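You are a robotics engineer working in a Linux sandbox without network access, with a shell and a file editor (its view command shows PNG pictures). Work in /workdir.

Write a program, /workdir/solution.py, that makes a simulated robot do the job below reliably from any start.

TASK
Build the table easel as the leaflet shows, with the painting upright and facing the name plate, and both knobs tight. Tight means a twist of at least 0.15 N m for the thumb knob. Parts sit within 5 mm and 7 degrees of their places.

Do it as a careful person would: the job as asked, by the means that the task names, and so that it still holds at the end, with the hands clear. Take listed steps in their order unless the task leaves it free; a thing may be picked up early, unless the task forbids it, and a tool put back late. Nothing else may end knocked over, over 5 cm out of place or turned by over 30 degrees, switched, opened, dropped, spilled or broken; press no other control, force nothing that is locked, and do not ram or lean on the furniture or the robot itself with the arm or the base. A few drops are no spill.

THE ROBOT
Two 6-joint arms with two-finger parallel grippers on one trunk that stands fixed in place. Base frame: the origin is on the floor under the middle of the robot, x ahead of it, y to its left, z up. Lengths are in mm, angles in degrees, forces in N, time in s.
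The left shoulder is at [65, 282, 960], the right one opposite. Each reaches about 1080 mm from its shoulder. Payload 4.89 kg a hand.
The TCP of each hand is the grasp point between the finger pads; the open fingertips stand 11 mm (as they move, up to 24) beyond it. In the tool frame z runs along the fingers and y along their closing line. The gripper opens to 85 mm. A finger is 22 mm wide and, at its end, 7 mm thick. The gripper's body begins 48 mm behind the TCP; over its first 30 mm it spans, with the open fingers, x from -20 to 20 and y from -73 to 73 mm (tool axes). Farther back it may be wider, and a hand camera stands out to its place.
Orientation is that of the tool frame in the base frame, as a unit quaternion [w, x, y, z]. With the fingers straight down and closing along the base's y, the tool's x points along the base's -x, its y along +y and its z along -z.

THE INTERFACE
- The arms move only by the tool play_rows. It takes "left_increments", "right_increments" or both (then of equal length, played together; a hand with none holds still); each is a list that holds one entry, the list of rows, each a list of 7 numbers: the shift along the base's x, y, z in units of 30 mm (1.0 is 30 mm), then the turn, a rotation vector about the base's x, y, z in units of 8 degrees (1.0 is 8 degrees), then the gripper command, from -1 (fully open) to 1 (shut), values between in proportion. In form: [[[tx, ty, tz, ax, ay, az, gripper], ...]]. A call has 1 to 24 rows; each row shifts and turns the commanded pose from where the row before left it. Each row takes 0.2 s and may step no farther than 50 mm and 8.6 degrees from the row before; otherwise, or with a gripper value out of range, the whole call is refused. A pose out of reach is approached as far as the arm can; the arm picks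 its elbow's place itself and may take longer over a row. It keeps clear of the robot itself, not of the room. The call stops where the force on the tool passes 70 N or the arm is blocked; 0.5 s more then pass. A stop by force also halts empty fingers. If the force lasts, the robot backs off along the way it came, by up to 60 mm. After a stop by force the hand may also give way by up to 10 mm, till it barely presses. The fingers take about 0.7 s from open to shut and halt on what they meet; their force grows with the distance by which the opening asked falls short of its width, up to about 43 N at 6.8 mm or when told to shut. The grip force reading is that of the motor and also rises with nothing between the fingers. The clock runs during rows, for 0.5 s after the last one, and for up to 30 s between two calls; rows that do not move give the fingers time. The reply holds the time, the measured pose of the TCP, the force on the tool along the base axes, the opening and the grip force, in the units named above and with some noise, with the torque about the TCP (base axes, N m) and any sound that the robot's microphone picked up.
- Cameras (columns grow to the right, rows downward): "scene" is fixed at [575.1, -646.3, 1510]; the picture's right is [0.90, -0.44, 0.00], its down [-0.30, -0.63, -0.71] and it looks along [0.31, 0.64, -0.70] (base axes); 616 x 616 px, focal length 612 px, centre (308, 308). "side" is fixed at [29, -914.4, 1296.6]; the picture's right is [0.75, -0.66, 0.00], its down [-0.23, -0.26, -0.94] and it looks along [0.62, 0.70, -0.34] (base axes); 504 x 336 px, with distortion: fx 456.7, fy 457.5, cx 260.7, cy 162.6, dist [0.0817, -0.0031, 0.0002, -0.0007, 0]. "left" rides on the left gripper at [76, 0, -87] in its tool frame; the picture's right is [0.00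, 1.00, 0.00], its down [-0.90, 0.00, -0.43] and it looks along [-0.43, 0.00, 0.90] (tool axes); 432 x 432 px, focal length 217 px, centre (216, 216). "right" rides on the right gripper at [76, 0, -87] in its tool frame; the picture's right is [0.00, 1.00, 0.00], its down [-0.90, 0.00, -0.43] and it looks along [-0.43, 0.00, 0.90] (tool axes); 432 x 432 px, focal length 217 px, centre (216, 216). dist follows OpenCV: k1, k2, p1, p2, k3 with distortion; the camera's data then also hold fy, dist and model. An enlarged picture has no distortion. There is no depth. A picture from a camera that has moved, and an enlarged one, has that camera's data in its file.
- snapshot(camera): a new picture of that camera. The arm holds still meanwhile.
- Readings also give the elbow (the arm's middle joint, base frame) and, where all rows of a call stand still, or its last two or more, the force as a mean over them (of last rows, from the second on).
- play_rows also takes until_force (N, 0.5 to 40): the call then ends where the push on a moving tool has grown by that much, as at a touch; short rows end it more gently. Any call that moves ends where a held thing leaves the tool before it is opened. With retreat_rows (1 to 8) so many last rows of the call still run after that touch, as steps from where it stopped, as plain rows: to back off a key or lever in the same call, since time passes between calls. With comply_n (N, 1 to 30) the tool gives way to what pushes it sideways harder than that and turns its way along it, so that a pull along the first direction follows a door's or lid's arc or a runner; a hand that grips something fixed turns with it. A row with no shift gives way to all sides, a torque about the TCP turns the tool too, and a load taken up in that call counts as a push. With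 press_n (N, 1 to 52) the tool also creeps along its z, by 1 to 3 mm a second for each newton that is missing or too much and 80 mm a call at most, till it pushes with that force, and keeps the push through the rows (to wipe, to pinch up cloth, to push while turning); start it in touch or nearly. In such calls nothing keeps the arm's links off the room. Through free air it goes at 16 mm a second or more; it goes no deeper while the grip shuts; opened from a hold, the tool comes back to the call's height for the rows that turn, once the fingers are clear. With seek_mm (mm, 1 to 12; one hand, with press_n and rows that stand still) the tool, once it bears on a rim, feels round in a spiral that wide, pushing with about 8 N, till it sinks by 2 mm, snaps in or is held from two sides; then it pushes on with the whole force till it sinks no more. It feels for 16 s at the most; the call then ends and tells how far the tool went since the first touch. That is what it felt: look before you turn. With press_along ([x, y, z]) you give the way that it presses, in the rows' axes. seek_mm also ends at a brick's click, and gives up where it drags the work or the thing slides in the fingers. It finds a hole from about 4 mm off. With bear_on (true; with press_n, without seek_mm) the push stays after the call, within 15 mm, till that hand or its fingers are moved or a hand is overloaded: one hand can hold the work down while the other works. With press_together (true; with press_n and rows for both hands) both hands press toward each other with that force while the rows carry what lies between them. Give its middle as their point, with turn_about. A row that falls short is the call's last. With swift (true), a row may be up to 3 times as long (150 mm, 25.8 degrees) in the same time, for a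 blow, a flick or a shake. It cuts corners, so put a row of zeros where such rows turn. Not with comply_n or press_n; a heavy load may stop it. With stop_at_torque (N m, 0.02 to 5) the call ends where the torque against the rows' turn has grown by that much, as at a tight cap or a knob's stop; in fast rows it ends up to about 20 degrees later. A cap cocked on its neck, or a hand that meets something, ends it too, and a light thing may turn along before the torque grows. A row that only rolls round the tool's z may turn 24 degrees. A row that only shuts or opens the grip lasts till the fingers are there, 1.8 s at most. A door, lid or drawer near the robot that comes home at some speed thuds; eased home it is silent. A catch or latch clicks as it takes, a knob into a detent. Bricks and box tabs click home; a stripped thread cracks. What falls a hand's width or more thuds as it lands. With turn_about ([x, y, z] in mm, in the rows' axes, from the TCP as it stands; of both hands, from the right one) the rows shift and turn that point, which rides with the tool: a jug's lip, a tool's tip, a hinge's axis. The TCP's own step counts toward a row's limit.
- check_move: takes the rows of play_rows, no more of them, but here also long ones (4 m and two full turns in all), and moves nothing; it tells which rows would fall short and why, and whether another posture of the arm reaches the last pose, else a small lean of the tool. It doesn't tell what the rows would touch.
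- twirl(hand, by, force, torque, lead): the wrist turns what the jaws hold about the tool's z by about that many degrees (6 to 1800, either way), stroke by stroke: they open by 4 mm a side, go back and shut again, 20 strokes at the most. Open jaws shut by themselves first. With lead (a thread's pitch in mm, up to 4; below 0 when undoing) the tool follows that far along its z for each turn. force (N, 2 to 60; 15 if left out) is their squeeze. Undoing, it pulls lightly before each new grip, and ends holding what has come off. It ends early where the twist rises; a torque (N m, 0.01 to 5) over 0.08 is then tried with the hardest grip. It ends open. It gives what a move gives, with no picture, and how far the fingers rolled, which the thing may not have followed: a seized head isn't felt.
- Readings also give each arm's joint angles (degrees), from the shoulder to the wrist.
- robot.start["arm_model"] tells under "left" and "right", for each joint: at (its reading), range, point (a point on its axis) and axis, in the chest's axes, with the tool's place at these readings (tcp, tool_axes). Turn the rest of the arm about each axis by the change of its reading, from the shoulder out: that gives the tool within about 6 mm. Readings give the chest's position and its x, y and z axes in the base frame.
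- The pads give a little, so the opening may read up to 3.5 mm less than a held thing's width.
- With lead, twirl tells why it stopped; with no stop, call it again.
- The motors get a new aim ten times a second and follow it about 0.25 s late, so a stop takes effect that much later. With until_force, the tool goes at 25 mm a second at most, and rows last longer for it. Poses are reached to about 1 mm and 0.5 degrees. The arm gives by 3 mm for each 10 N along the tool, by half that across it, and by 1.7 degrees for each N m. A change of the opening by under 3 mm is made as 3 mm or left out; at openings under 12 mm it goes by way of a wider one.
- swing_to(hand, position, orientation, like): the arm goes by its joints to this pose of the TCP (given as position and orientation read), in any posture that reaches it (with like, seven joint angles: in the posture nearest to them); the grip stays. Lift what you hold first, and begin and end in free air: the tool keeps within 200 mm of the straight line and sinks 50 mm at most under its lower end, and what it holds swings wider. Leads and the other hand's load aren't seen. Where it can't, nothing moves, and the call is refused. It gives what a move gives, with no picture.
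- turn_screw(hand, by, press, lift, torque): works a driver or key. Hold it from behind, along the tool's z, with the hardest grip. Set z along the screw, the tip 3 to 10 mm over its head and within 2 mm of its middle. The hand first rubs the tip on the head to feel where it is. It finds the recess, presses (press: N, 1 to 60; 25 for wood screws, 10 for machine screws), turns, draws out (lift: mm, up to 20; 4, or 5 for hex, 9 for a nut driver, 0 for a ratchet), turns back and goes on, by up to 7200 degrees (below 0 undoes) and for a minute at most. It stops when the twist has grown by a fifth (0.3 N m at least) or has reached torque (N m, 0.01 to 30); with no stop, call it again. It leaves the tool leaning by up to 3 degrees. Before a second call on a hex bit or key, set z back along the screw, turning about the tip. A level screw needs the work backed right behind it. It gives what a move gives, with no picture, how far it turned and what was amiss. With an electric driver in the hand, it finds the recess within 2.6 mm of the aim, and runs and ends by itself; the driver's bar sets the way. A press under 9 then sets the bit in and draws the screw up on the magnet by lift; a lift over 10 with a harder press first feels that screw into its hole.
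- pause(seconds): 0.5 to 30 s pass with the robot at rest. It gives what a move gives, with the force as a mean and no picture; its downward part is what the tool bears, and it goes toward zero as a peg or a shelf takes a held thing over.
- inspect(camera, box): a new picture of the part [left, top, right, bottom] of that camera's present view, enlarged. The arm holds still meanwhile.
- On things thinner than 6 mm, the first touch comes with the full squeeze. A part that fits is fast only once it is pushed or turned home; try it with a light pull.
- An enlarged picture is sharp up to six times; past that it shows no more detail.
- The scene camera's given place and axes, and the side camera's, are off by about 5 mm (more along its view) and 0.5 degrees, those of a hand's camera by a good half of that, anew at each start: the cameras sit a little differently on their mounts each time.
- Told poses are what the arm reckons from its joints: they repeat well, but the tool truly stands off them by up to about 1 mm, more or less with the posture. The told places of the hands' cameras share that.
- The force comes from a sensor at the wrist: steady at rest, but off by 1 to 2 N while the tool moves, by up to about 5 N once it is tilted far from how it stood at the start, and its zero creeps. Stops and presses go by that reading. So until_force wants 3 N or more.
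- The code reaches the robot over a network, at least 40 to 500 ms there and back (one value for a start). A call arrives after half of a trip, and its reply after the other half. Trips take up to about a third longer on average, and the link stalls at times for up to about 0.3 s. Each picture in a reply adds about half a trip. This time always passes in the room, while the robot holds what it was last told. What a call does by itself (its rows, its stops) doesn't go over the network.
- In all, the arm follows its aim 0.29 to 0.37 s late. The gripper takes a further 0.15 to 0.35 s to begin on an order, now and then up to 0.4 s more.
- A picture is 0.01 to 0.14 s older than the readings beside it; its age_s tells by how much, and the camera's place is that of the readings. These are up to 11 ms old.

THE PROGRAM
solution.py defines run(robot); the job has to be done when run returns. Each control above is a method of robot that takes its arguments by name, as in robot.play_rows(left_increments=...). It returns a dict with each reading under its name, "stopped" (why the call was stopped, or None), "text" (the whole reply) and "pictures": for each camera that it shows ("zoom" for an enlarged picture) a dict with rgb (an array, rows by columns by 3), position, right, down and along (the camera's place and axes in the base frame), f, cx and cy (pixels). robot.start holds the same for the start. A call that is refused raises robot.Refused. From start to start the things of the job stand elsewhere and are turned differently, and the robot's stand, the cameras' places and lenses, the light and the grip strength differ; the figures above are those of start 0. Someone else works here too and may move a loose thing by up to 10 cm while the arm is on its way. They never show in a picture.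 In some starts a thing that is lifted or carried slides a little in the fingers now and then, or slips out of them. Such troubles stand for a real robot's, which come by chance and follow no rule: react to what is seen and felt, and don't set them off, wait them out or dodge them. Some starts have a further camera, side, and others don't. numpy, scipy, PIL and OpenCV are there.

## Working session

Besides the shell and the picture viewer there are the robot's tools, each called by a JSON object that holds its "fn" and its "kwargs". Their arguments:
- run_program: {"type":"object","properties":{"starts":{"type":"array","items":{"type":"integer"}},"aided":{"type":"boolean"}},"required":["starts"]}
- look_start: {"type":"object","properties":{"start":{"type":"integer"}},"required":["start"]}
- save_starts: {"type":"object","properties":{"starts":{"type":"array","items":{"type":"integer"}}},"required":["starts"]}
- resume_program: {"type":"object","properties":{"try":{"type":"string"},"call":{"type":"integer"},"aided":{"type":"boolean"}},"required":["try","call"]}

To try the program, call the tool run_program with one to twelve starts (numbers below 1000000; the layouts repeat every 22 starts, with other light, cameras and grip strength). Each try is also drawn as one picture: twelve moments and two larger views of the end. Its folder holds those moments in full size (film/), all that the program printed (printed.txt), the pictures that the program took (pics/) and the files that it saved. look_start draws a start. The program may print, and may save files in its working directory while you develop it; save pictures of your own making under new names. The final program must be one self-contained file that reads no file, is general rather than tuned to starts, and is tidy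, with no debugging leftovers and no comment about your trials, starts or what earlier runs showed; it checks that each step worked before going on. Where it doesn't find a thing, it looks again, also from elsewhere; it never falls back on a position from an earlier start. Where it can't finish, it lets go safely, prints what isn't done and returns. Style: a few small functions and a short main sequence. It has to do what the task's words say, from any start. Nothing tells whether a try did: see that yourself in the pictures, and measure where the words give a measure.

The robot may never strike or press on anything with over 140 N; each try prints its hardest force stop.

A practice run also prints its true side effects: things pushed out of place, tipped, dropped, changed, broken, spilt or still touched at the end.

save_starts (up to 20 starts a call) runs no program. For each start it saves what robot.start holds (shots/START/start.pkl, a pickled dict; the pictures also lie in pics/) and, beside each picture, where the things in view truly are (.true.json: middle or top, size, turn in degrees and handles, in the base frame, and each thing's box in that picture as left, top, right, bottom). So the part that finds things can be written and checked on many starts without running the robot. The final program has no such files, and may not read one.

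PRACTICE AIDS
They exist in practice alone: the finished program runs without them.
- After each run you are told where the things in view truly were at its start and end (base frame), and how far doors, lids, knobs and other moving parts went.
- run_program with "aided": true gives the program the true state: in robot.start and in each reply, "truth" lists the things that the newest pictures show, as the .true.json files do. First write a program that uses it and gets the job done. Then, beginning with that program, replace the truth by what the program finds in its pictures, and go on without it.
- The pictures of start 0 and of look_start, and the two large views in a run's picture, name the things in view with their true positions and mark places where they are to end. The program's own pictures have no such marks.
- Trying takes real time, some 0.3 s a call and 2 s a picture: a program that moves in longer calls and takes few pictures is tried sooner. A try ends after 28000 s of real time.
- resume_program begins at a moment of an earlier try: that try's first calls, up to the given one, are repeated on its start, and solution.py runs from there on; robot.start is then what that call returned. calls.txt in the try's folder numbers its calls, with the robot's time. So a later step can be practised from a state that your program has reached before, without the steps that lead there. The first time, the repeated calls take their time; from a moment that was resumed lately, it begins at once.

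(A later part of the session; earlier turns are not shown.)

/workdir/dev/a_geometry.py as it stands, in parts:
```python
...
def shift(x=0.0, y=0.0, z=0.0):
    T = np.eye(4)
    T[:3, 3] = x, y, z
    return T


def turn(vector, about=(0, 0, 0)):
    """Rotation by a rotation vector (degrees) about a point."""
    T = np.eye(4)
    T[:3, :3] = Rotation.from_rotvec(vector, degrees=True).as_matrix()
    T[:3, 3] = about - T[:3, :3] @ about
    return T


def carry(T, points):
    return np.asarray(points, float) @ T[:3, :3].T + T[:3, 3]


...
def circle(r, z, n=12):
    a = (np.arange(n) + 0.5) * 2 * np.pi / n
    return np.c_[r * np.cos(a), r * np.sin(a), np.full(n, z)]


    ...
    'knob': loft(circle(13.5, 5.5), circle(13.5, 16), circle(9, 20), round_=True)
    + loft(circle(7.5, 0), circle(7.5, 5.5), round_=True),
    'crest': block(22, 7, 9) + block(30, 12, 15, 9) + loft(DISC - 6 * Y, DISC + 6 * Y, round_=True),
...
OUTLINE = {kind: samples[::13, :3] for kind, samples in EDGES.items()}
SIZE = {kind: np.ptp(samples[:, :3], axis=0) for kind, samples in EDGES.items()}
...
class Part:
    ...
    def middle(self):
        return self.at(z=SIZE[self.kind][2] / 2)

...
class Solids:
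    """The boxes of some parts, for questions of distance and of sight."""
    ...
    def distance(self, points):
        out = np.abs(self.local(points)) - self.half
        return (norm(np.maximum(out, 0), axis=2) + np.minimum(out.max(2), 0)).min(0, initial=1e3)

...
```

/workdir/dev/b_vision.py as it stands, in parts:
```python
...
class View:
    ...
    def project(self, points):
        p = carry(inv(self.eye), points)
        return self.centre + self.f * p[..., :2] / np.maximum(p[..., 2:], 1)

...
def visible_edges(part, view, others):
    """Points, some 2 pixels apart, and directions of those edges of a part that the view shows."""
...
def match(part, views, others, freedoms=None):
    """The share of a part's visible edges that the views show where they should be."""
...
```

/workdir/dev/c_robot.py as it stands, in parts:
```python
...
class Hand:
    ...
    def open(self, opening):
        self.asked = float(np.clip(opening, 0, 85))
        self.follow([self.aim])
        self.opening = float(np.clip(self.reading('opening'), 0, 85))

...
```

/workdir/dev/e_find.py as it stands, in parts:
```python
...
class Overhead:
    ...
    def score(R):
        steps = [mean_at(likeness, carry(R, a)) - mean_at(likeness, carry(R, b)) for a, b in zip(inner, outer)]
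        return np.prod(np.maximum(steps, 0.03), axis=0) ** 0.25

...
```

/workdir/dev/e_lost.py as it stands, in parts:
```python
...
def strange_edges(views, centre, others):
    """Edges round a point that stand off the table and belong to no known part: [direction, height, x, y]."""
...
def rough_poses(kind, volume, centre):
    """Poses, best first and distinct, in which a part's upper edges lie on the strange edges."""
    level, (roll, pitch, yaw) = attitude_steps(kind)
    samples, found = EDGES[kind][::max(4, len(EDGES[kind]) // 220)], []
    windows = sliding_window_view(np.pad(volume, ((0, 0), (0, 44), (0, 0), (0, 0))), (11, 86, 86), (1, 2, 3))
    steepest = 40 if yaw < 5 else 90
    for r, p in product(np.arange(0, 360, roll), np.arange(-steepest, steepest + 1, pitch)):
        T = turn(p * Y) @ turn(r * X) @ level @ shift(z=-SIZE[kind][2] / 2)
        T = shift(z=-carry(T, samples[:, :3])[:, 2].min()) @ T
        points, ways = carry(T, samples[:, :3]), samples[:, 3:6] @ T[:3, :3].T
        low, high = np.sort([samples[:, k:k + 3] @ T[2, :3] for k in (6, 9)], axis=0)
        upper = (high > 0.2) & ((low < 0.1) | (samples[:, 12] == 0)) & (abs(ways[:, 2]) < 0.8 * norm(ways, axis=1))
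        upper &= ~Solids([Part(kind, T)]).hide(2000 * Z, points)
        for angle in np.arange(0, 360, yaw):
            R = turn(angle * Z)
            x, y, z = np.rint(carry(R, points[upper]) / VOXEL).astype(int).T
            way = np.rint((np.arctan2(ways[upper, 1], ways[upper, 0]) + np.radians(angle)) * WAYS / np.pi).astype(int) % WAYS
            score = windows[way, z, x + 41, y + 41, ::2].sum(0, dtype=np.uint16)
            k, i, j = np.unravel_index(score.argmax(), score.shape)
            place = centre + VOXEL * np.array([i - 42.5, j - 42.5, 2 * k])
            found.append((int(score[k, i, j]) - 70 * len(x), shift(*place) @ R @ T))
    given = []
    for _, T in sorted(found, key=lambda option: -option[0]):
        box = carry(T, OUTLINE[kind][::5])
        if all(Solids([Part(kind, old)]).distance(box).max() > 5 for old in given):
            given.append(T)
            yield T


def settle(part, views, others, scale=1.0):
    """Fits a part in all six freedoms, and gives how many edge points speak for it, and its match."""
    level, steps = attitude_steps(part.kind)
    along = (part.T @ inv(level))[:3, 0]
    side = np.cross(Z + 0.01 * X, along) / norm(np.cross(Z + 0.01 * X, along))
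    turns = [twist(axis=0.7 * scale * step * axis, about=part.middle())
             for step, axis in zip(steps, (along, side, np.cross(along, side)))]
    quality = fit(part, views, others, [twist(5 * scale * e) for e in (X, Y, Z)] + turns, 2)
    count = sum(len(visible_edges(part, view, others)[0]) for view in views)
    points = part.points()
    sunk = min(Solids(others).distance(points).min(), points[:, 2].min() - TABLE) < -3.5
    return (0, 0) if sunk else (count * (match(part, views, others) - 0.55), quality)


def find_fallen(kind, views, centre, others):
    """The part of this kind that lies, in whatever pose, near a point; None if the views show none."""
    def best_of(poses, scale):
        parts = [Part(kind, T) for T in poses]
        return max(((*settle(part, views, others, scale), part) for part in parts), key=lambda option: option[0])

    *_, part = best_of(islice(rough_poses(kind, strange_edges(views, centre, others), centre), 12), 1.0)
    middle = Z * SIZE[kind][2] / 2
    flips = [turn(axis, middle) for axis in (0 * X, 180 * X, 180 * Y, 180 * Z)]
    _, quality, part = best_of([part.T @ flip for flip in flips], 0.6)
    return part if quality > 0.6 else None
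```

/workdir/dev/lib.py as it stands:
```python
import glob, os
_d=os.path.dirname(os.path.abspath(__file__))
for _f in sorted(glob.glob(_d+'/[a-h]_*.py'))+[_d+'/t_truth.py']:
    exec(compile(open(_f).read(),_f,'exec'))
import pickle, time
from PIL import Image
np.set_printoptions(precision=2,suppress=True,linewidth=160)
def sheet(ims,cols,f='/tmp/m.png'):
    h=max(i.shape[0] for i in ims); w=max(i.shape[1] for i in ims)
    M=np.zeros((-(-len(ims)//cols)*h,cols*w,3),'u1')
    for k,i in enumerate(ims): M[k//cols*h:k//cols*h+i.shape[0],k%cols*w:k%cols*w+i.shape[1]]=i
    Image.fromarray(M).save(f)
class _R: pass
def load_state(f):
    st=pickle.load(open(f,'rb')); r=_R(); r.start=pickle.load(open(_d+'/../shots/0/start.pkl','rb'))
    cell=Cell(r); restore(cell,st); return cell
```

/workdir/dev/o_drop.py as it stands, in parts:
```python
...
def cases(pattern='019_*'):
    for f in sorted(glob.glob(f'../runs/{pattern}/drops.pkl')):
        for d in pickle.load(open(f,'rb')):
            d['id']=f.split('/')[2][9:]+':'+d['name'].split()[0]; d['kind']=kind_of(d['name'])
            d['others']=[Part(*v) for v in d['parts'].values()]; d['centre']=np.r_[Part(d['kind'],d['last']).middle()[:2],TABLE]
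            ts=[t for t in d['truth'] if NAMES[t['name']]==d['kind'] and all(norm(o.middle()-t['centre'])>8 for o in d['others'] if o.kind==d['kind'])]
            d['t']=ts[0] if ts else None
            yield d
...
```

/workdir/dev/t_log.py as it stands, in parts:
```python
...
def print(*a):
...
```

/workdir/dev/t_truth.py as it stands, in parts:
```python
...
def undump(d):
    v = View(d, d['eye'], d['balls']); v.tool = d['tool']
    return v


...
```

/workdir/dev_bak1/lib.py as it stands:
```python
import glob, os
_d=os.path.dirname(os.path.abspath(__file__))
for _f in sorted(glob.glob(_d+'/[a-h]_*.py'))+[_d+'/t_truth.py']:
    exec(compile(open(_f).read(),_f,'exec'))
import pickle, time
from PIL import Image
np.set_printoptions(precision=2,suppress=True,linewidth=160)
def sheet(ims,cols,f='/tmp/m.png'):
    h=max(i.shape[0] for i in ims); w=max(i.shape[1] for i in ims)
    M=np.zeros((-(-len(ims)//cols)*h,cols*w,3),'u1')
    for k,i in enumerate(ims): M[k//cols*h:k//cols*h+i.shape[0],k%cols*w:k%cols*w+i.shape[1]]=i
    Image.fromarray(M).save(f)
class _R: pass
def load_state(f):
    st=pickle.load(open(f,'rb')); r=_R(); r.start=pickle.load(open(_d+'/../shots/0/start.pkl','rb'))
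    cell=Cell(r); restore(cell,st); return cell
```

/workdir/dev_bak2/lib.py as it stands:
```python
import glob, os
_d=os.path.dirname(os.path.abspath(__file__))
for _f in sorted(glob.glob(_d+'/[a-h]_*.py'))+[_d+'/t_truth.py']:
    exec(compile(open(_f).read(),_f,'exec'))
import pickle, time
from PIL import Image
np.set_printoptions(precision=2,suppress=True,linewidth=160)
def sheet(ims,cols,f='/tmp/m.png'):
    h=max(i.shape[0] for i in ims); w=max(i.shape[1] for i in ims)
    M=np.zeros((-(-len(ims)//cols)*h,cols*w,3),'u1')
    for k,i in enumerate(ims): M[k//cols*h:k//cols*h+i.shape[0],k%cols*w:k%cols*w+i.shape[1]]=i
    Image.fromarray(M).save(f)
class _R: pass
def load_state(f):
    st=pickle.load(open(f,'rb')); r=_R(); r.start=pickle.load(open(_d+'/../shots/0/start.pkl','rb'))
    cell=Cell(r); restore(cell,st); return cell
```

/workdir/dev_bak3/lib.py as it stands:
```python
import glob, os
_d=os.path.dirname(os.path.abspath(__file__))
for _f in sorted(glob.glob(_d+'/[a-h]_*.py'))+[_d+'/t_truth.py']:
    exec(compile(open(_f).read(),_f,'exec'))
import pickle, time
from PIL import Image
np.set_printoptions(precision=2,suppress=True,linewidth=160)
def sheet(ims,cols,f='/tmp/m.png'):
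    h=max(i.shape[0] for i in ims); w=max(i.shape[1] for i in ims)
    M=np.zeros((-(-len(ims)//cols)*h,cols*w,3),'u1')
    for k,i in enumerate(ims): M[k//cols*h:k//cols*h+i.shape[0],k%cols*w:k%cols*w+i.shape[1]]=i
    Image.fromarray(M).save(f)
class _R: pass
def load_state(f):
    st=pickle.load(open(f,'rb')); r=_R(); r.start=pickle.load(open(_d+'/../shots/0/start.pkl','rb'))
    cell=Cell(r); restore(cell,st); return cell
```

View /tmp/m.png

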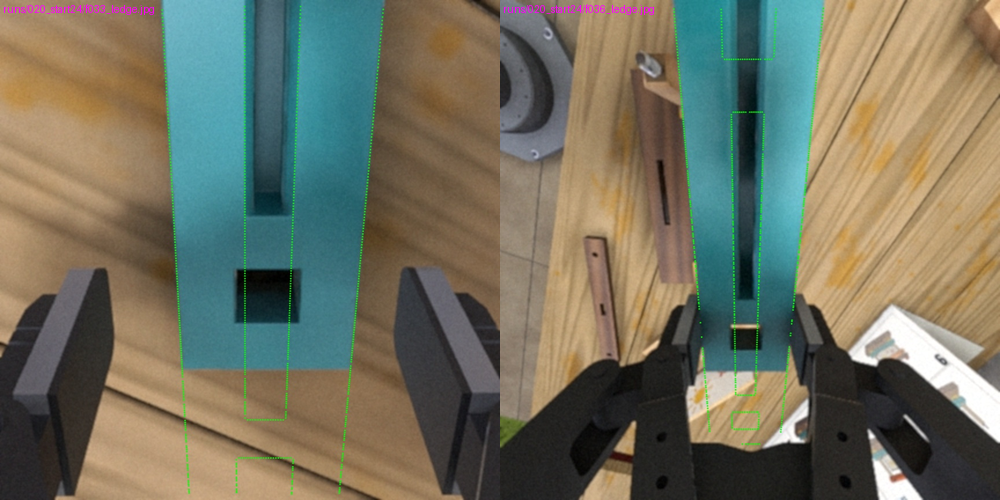

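```bash
cd /workdir/dev; (python o_drop.py /tmp/a.png knob ledge > /tmp/a.txt &  python o_drop.py /tmp/b.png 101:plate 102:plate 105:plate 106:plate 101:collar 102:post 102:rail 104:rail 106:rail 103:rail > /tmp/b.txt; wait); cat /tmp/a.txt /tmp/b.txt; python -c "
from PIL import Image
a,b=Image.open('/tmp/a.png'),Image.open('/tmp/b.png')
m=Image.new('RGB',(max(a.width,b.width),a.height+b.height)); m.paste(a,(0,0)); m.paste(b,(0,a.height)); m.save('/tmp/m.png')"
```

```text
100:knob off [  -8. -127.   10.] tilt 180 -> (45, array([0.5, 1.3, 1.7]), 0.62) 8s
101:knob off [-25. -31.  10.] tilt 180 -> None 8s
103:knob off [ 33. 119.  10.] tilt 180 -> None 8s
103:ledge off [  8. -37.  39.] tilt 2 -> (178, array([ 0.8, -0.4,  0. ]), 0.9) 28s
104:knob off [  21. -105.   10.] tilt 180 -> None 7s
104:ledge off [31. -5. 39.] tilt 0 -> (179, array([-0.2, -1.6, -1.5]), 0.75) 20s
106:knob off [ 22. -19.  14.] tilt 129 -> (130, array([0.4, 0.9, 0.1]), 0.82) 7s
106:ledge off [-43. -25.  12.] tilt 9 -> (171, array([-0.4,  0. ,  1.2]), 0.86) 24s
107:knob off [ 43. -43.  44.] tilt 95 -> (91, array([-1.1,  0.2, -0.3]), 0.71) 7s
101:plate off [ -1. -23.  17.] tilt 0 -> (180, array([-0.3, -0.8,  0.6]), 0.83) 12s
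101:collar off [15. 34. 14.] tilt 90 -> None 9s
102:plate off [ 21. -57.  47.] tilt 0 -> (180, array([-0.6,  0.8,  1.5]), 0.8) 12s
102:post off [-116.   17.   17.] tilt 102 -> (102, array([20.8, -1.5,  5.5]), 0.83) 23s
102:rail off [ 16. -45.  36.] tilt 0 -> (180, array([-0.2,  1.7,  1.6]), 0.8) 19s
103:rail off [ -3. -62.  33.] tilt 47 -> None 23s
104:rail off [-19. -52.  25.] tilt 93 -> None 23s
105:plate off [ 43. -53.  17.] tilt 0 -> (0, array([-1.1,  0. ,  1.2]), 0.8) 10s
106:plate off [ 30. -58.  17.] tilt 0 -> None 10s
106:rail off [  2. -53.  32.] tilt 14 -> (165, array([0.1, 0.3, 0.4]), 0.8) 21s
```

View /tmp/m.png

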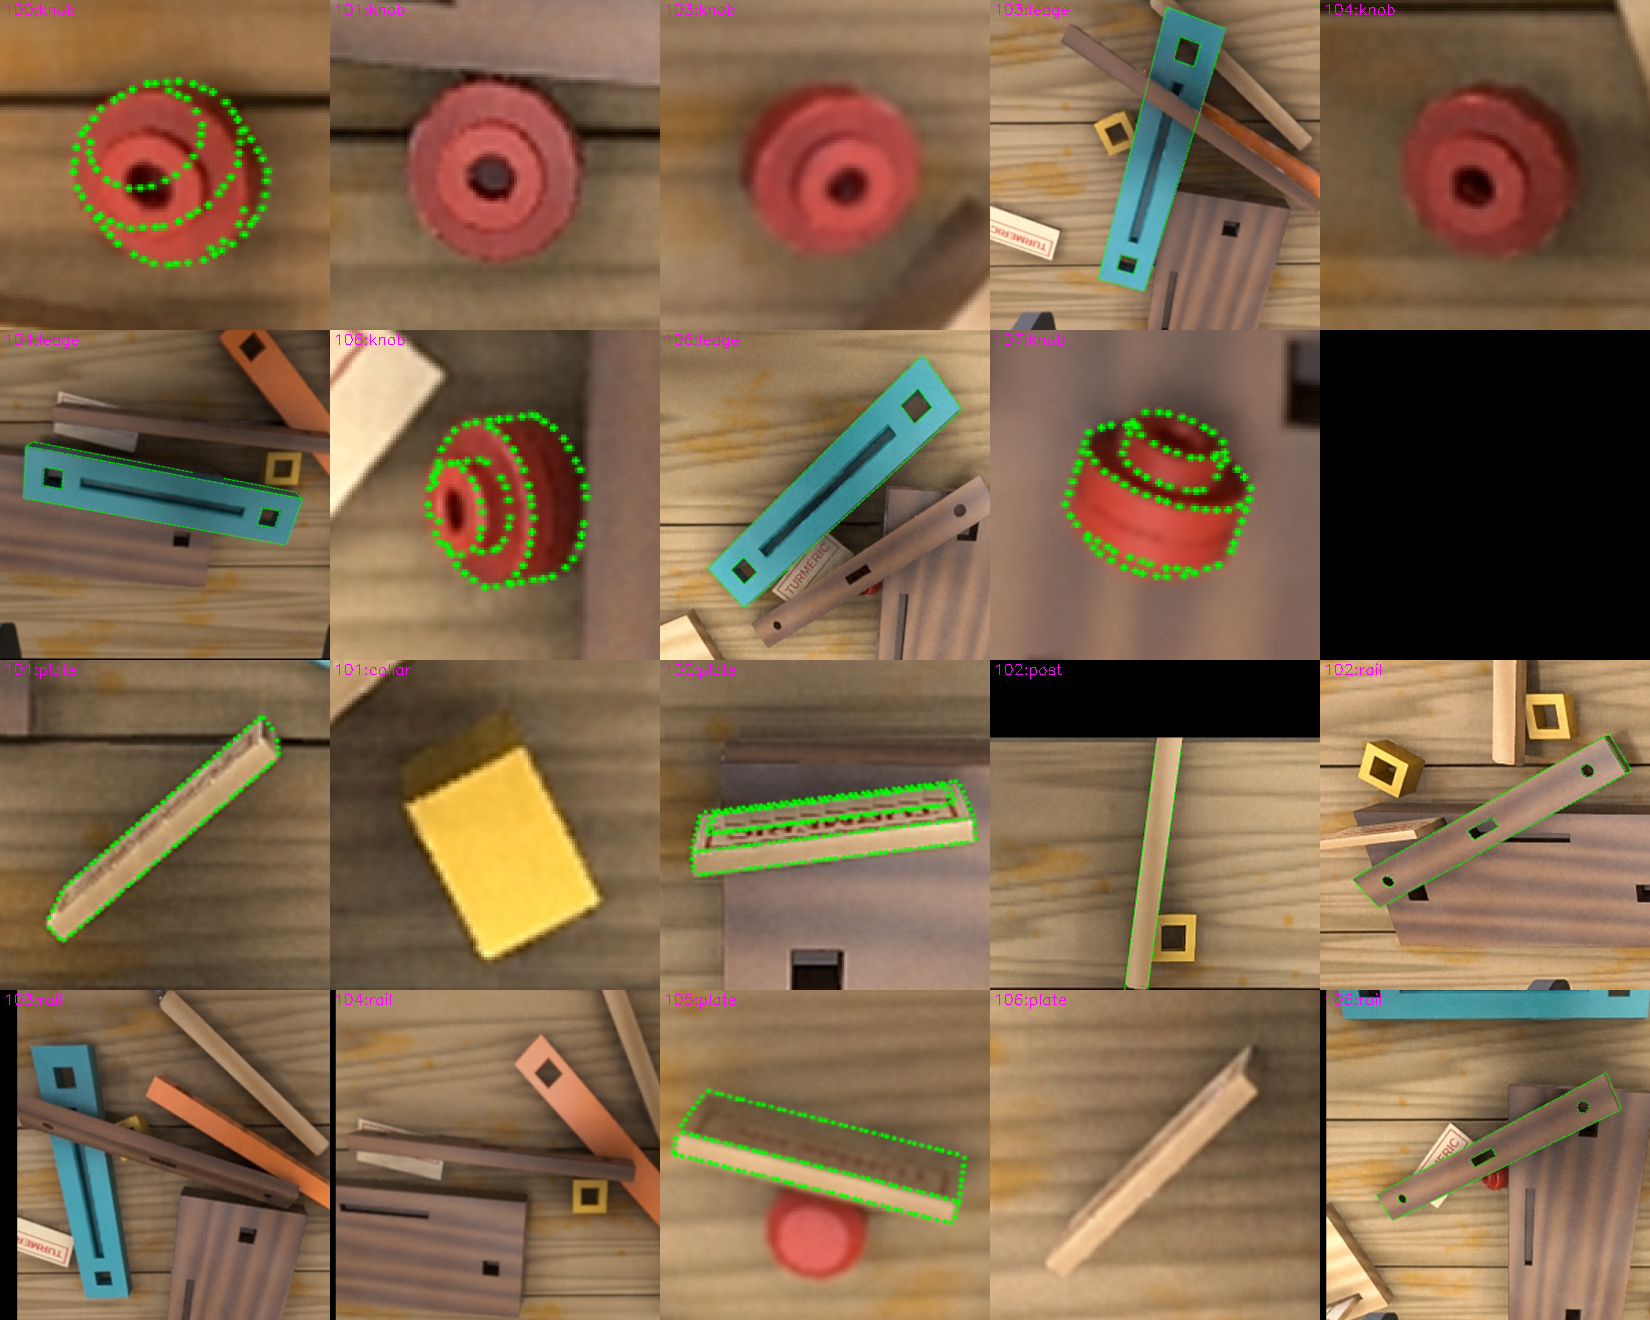

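```bash
cd /workdir/dev; sed -i "s/    + loft(circle(7.5, 0), circle(7.5, 5.5), round_=True),/    + loft(circle(7.9, 0), circle(7.9, 5.5), round_=True) + rim(circle(3.5, 0), -Z),/" a_geometry.py; cat > o_d2.py <<'E'
from o_drop import *
for d in cases(os.environ.get('P','019_*')):
    if d['t'] and any(a in d['id'] for a in sys.argv[1:]):
        views=[undump(v) for v in d['views']]; print(d['id'],d['t']['tilt'])
        for k,T in enumerate(islice(rough_poses(d['kind'],strange_edges(views,d['centre'],d['others']),d['centre']),12)):
            p=Part(d['kind'],T); e0=norm(p.middle()-d['t']['centre']); t0=np.degrees(np.arccos(T[2,2]))
            m=settle(p,views,d['others'])
            print('  %d e %.0f tilt %.0f -> e %.1f tilt %.0f merit %.0f q %.2f'%(k,e0,t0,norm(p.middle()-d['t']['centre']),np.degrees(np.arccos(np.clip(p.T[2,2],-1,1))),*m))
E
python o_d2.py 101:collar 101:knob 106:plate 104:rail
```

```text
101:collar 90
  0 e 13 tilt 74 -> e 12.9 tilt 80 merit -25 q 0.49
  1 e 12 tilt 49 -> e 12.3 tilt 50 merit -48 q 0.43
  2 e 7 tilt 23 -> e 2.6 tilt 14 merit -75 q 0.40
  3 e 10 tilt 149 -> e 4.8 tilt 170 merit -55 q 0.42
  4 e 2 tilt 180 -> e 6.0 tilt 177 merit -48 q 0.46
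  5 e 6 tilt 158 -> e 5.8 tilt 176 merit -43 q 0.47
  6 e 8 tilt 23 -> e 6.5 tilt 4 merit -48 q 0.47
  7 e 7 tilt 106 -> e 8.7 tilt 88 merit -33 q 0.46
  8 e 11 tilt 31 -> e 9.6 tilt 14 merit -44 q 0.45
  9 e 9 tilt 135 -> e 13.9 tilt 135 merit -51 q 0.42
  10 e 13 tilt 74 -> e 14.2 tilt 93 merit -36 q 0.43
  11 e 7 tilt 23 -> e 3.4 tilt 13 merit -51 q 0.45
101:knob 180
  0 e 163 tilt 106 -> e 164.7 tilt 95 merit -58 q 0.39
  1 e 157 tilt 106 -> e 153.5 tilt 115 merit -30 q 0.47
  2 e 154 tilt 106 -> e 153.1 tilt 115 merit -34 q 0.45
  3 e 157 tilt 106 -> e 151.4 tilt 102 merit -32 q 0.47
  4 e 162 tilt 98 -> e 169.5 tilt 92 merit -49 q 0.38
  5 e 5 tilt 135 -> e 2.1 tilt 139 merit 0 q 0.00
  6 e 151 tilt 111 -> e 150.4 tilt 106 merit -22 q 0.52
  7 e 116 tilt 90 -> e 109.8 tilt 100 merit -23 q 0.50
  8 e 159 tilt 106 -> e 154.3 tilt 88 merit -35 q 0.44
  9 e 5 tilt 135 -> e 1.0 tilt 145 merit 23 q 0.62
  10 e 6 tilt 135 -> e 1.7 tilt 131 merit 0 q 0.00
  11 e 5 tilt 135 -> e 1.7 tilt 143 merit 18 q 0.61
104:rail 93
  0 e 106 tilt 150 -> e 103.7 tilt 161 merit -3 q 0.50
  1 e 106 tilt 150 -> e 105.4 tilt 170 merit -163 q 0.45
  2 e 106 tilt 30 -> e 103.4 tilt 19 merit -126 q 0.45
  3 e 109 tilt 150 -> e 105.3 tilt 166 merit -162 q 0.46
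  4 e 106 tilt 180 -> e 105.2 tilt 165 merit 71 q 0.58
  5 e 106 tilt 180 -> e 105.3 tilt 165 merit 60 q 0.57
  6 e 106 tilt 150 -> e 105.2 tilt 165 merit 46 q 0.56
  7 e 106 tilt 150 -> e 104.1 tilt 170 merit -237 q 0.40
  8 e 131 tilt 60 -> e 133.5 tilt 87 merit 0 q 0.00
  9 e 134 tilt 60 -> e 132.0 tilt 81 merit 0 q 0.00
  10 e 132 tilt 120 -> e 132.1 tilt 99 merit 0 q 0.00
  11 e 133 tilt 30 -> e 132.4 tilt 33 merit -432 q 0.29
106:plate 0
  0 e 143 tilt 23 -> e 140.1 tilt 9 merit 0 q 0.00
  1 e 6 tilt 23 -> e 3.7 tilt 25 merit 37 q 0.54
  2 e 12 tilt 158 -> e 11.8 tilt 173 merit 30 q 0.58
  3 e 12 tilt 31 -> e 12.2 tilt 21 merit -1 q 0.54
  4 e 12 tilt 31 -> e 11.6 tilt 22 merit 8 q 0.52
  5 e 12 tilt 31 -> e 11.7 tilt 23 merit 16 q 0.55
  6 e 13 tilt 31 -> e 8.8 tilt 25 merit 0 q 0.00
  7 e 134 tilt 23 -> e 137.9 tilt 19 merit 0 q 0.00
  8 e 138 tilt 149 -> e 139.6 tilt 148 merit 0 q 0.00
  9 e 138 tilt 149 -> e 142.1 tilt 148 merit 0 q 0.00
  10 e 137 tilt 135 -> e 138.5 tilt 153 merit 0 q 0.00
  11 e 6 tilt 45 -> e 7.6 tilt 26 merit -27 q 0.52
```

```bash
cd /workdir/dev; python - <<'E'
s=open('e_lost.py').read()
old=s[s.index("            found.append((int(score"):s.index("def settle")]
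new='''            found.append((int(score[k, i, j]) - 70 * len(x), shift(*place) @ R @ T))
    found.sort(key=lambda option: -option[0])
    level, leaning = {}, []
    for _, T in found:
        if abs(T[2, :3]).max() > 0.9999:
            level.setdefault(tuple(np.rint(T[2, :3])), T)
        elif len(leaning) < 10:
            box = carry(T, OUTLINE[kind][::5])
            leaning += [T] * all(Solids([Part(kind, old)]).distance(box).max() > 5 for old in leaning)
    return [*level.values(), *leaning]


'''
s=s.replace(old,new).replace("islice(rough_poses(kind, strange_edges(views, centre, others), centre), 12)","rough_poses(kind, strange_edges(views, centre, others), centre)")
open('e_lost.py','w').write(s)
E
sed -i 's/,d\[.centre.\]),12))/,d["centre"]),20))/' o_d2.py
python o_d2.py 101:collar 101:knob 106:plate 103:knob | awk '/^1/||$(NF-2)>0'
```

```text
101:collar 90
  2 e 1 tilt 90 -> e 1.1 tilt 91 merit 77 q 0.77
  3 e 3 tilt 90 -> e 1.2 tilt 89 merit 82 q 0.79
  4 e 2 tilt 90 -> e 1.4 tilt 89 merit 76 q 0.77
  5 e 1 tilt 90 -> e 1.2 tilt 89 merit 80 q 0.78
101:knob 180
  4 e 3 tilt 180 -> e 1.0 tilt 179 merit 115 q 0.86
  5 e 0 tilt 0 -> e 1.0 tilt 3 merit 46 q 0.70
  15 e 5 tilt 135 -> e 1.0 tilt 145 merit 23 q 0.62
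103:knob 180
106:plate 0
  7 e 6 tilt 23 -> e 3.7 tilt 25 merit 37 q 0.54
  8 e 12 tilt 158 -> e 11.8 tilt 173 merit 30 q 0.58
  10 e 12 tilt 31 -> e 11.6 tilt 22 merit 8 q 0.52
  11 e 12 tilt 31 -> e 11.7 tilt 23 merit 16 q 0.55
```

```bash
cd /workdir/dev; python o_d2.py 106:plate 103:knob | awk '/^1/||$1<7'; cat > o_d3.py <<'E'
from o_drop import *
ims=[]
for d in cases():
    if d['id'] in sys.argv[1:]:
        views=[undump(v) for v in d['views']]
        for v in views:
            im=v.rgb.copy(); p=v.project(np.array([d['t']['centre']],float))[0].astype(int); cv2.circle(im,tuple(p.tolist()),30,(0,255,0),1); ims.append(cv2.resize(im,(400,400))); print(v.eye[:3,3]-d['centre'],v.f,v.rgb.shape)
sheet(ims,4)
E
python o_d3.py 106:plate 103:knob
```

```text
103:knob 180
  0 e 245 tilt 90 -> e 247.2 tilt 91 merit -38 q 0.42
  1 e 245 tilt 90 -> e 247.3 tilt 90 merit -41 q 0.42
  2 e 245 tilt 90 -> e 247.3 tilt 92 merit -50 q 0.40
  3 e 245 tilt 90 -> e 247.3 tilt 92 merit -47 q 0.41
  4 e 243 tilt 0 -> e 242.5 tilt 16 merit -53 q 0.41
  5 e 242 tilt 180 -> e 237.5 tilt 173 merit -58 q 0.42
  6 e 242 tilt 135 -> e 244.7 tilt 144 merit -60 q 0.42
106:plate 0
  0 e 128 tilt 90 -> e 126.8 tilt 84 merit 0 q 0.00
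  1 e 140 tilt 0 -> e 139.4 tilt 17 merit 0 q 0.00
  2 e 140 tilt 180 -> e 142.5 tilt 177 merit 0 q 0.00
  3 e 133 tilt 90 -> e 131.7 tilt 88 merit 0 q 0.00
  4 e 204 tilt 90 -> e 204.1 tilt 84 merit -71 q 0.47
  5 e 201 tilt 90 -> e 200.6 tilt 91 merit -68 q 0.49
  6 e 143 tilt 23 -> e 140.1 tilt 9 merit 0 q 0.00
[-76.06   0.33 360.16] 396.9 (432, 432, 3)
[  63.45 -141.41  359.87] 388.7 (432, 432, 3)
[ 63.78 141.76 365.17] 395.2 (432, 432, 3)
[-280.3     0.72  329.3 ] 468.3 (432, 432, 3)
[-76.27   2.42 363.22] 400.3 (432, 432, 3)
[  62.75 -141.33  363.31] 391.9 (432, 432, 3)
[ 61.7  143.47 363.2 ] 395.2 (432, 432, 3)
[-126.14 -235.27  332.2 ] 427.7 (432, 432, 3)
```

View /tmp/m.png

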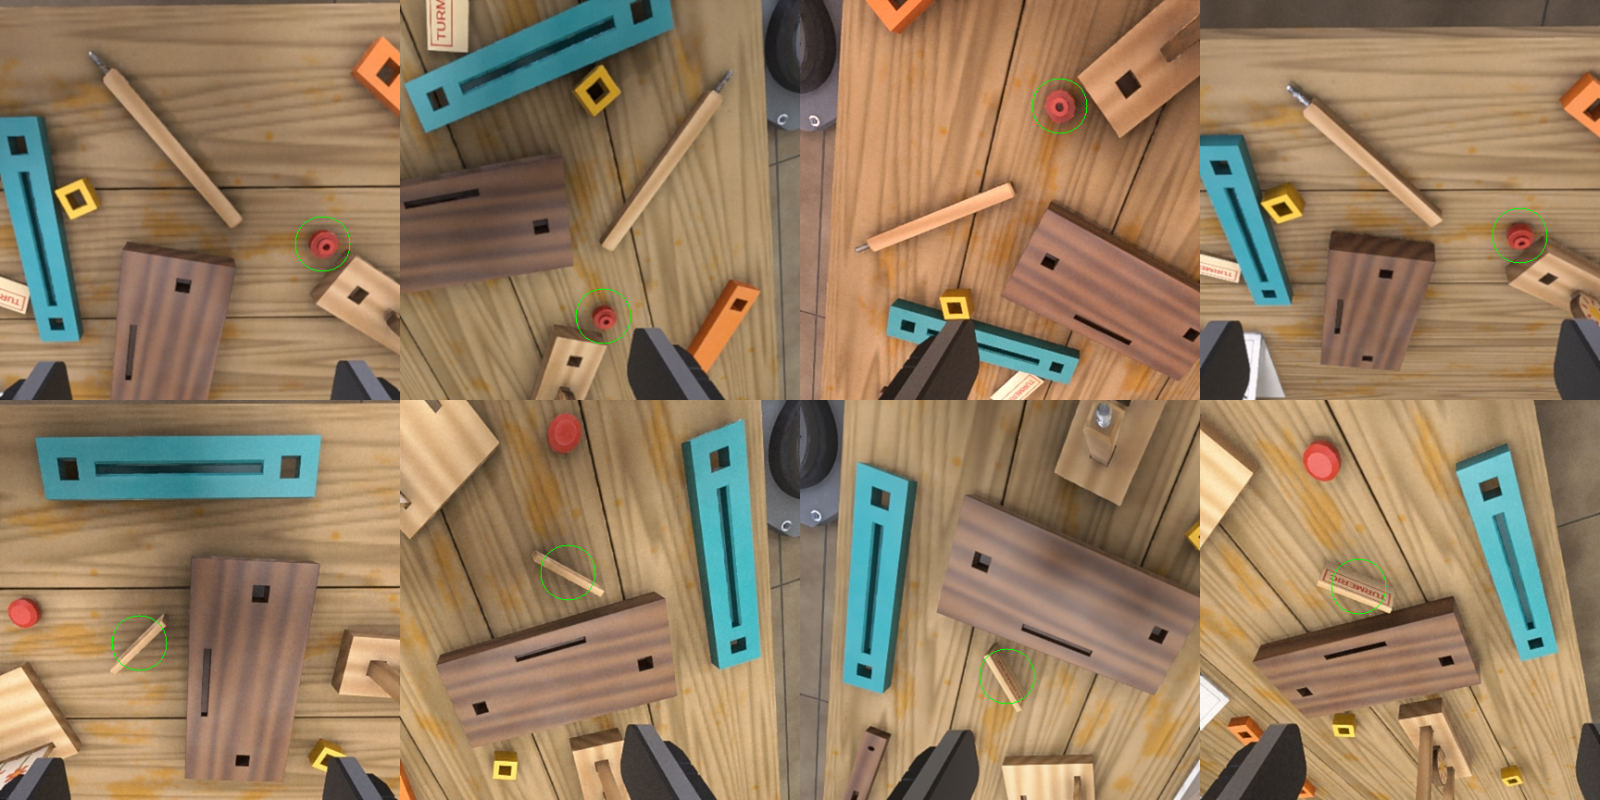

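```bash
cd /workdir/dev; cat > o_d4.py <<'E'
from o_drop import *
for d in cases():
    if d['t'] and any(a in d['id'] for a in sys.argv[1:]):
        views=[undump(v) for v in d['views']]; k=d['kind']; mid=Z*SIZE[k][2]/2
        part=find_fallen(k,views,d['centre'],d['others'])
        if part:
            out=[]
            for ax in (0*X,180*X,180*Y,180*Z):
                p=Part(k,part.T@turn(ax,mid)); n=sum(len(visible_edges(p,v,d['others'])[0]) for v in views); m=match(p,views,d['others'])
                out.append('tilt %3.0f n %d hit %d'%(np.degrees(np.arccos(np.clip(p.T[2,2],-1,1))),n,n*m))
            print(d['id'],d['t']['tilt'],' | '.join(out),flush=True)
        else: print(d['id'],None)
E
(python o_d4.py ledge bar > /tmp/a.txt & python o_d4.py plate > /tmp/b.txt; wait); cat /tmp/a.txt /tmp/b.txt
```

```text
100:bar 10 tilt  10 n 1941 hit 1555 | tilt 170 n 2647 hit 1575 | tilt 170 n 2647 hit 1561 | tilt  10 n 1941 hit 1559
103:bar 90 tilt  90 n 1523 hit 1340 | tilt  90 n 1519 hit 1309 | tilt  90 n 1519 hit 1313 | tilt  90 n 1523 hit 1336
103:ledge 2 tilt 178 n 1633 hit 1464 | tilt   2 n 2271 hit 1688 | tilt   2 n 2271 hit 1706 | tilt 178 n 1633 hit 1460
104:bar 0 tilt   6 n 1588 hit 1095 | tilt 174 n 2199 hit 1089 | tilt 174 n 2199 hit 1095 | tilt   6 n 1588 hit 1088
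104:ledge 0 tilt 179 n 1563 hit 1154 | tilt   1 n 2195 hit 1437 | tilt   1 n 2195 hit 1443 | tilt 179 n 1563 hit 1158
105:bar 14 tilt  13 n 1573 hit 1260 | tilt 167 n 2164 hit 1278 | tilt 167 n 2164 hit 1284 | tilt  13 n 1573 hit 1263
106:ledge 9 tilt 171 n 1812 hit 1560 | tilt   9 n 2489 hit 1871 | tilt   9 n 2489 hit 1857 | tilt 171 n 1812 hit 1557
107:bar 26 tilt  25 n 1818 hit 1284 | tilt 155 n 2433 hit 1299 | tilt 155 n 2434 hit 1295 | tilt  25 n 1818 hit 1277
101:plate 0 tilt 180 n 630 hit 515 | tilt   0 n 619 hit 445 | tilt   0 n 634 hit 508 | tilt 180 n 615 hit 466
102:plate 0 tilt 180 n 861 hit 689 | tilt   0 n 528 hit 452 | tilt   0 n 869 hit 680 | tilt 180 n 528 hit 452
103:plate 90 tilt  88 n 1281 hit 991 | tilt  92 n 572 hit 480 | tilt  92 n 1285 hit 644 | tilt  88 n 571 hit 477
104:plate 90 tilt  90 n 472 hit 287 | tilt  90 n 1165 hit 733 | tilt  90 n 474 hit 288 | tilt  90 n 1157 hit 506
105:plate 0 tilt  11 n 567 hit 429 | tilt 169 n 585 hit 403 | tilt 169 n 563 hit 424 | tilt  11 n 592 hit 344
106:plate None
107:plate 90 tilt  88 n 493 hit 349 | tilt  92 n 1069 hit 691 | tilt  92 n 494 hit 349 | tilt  88 n 1065 hit 517
```

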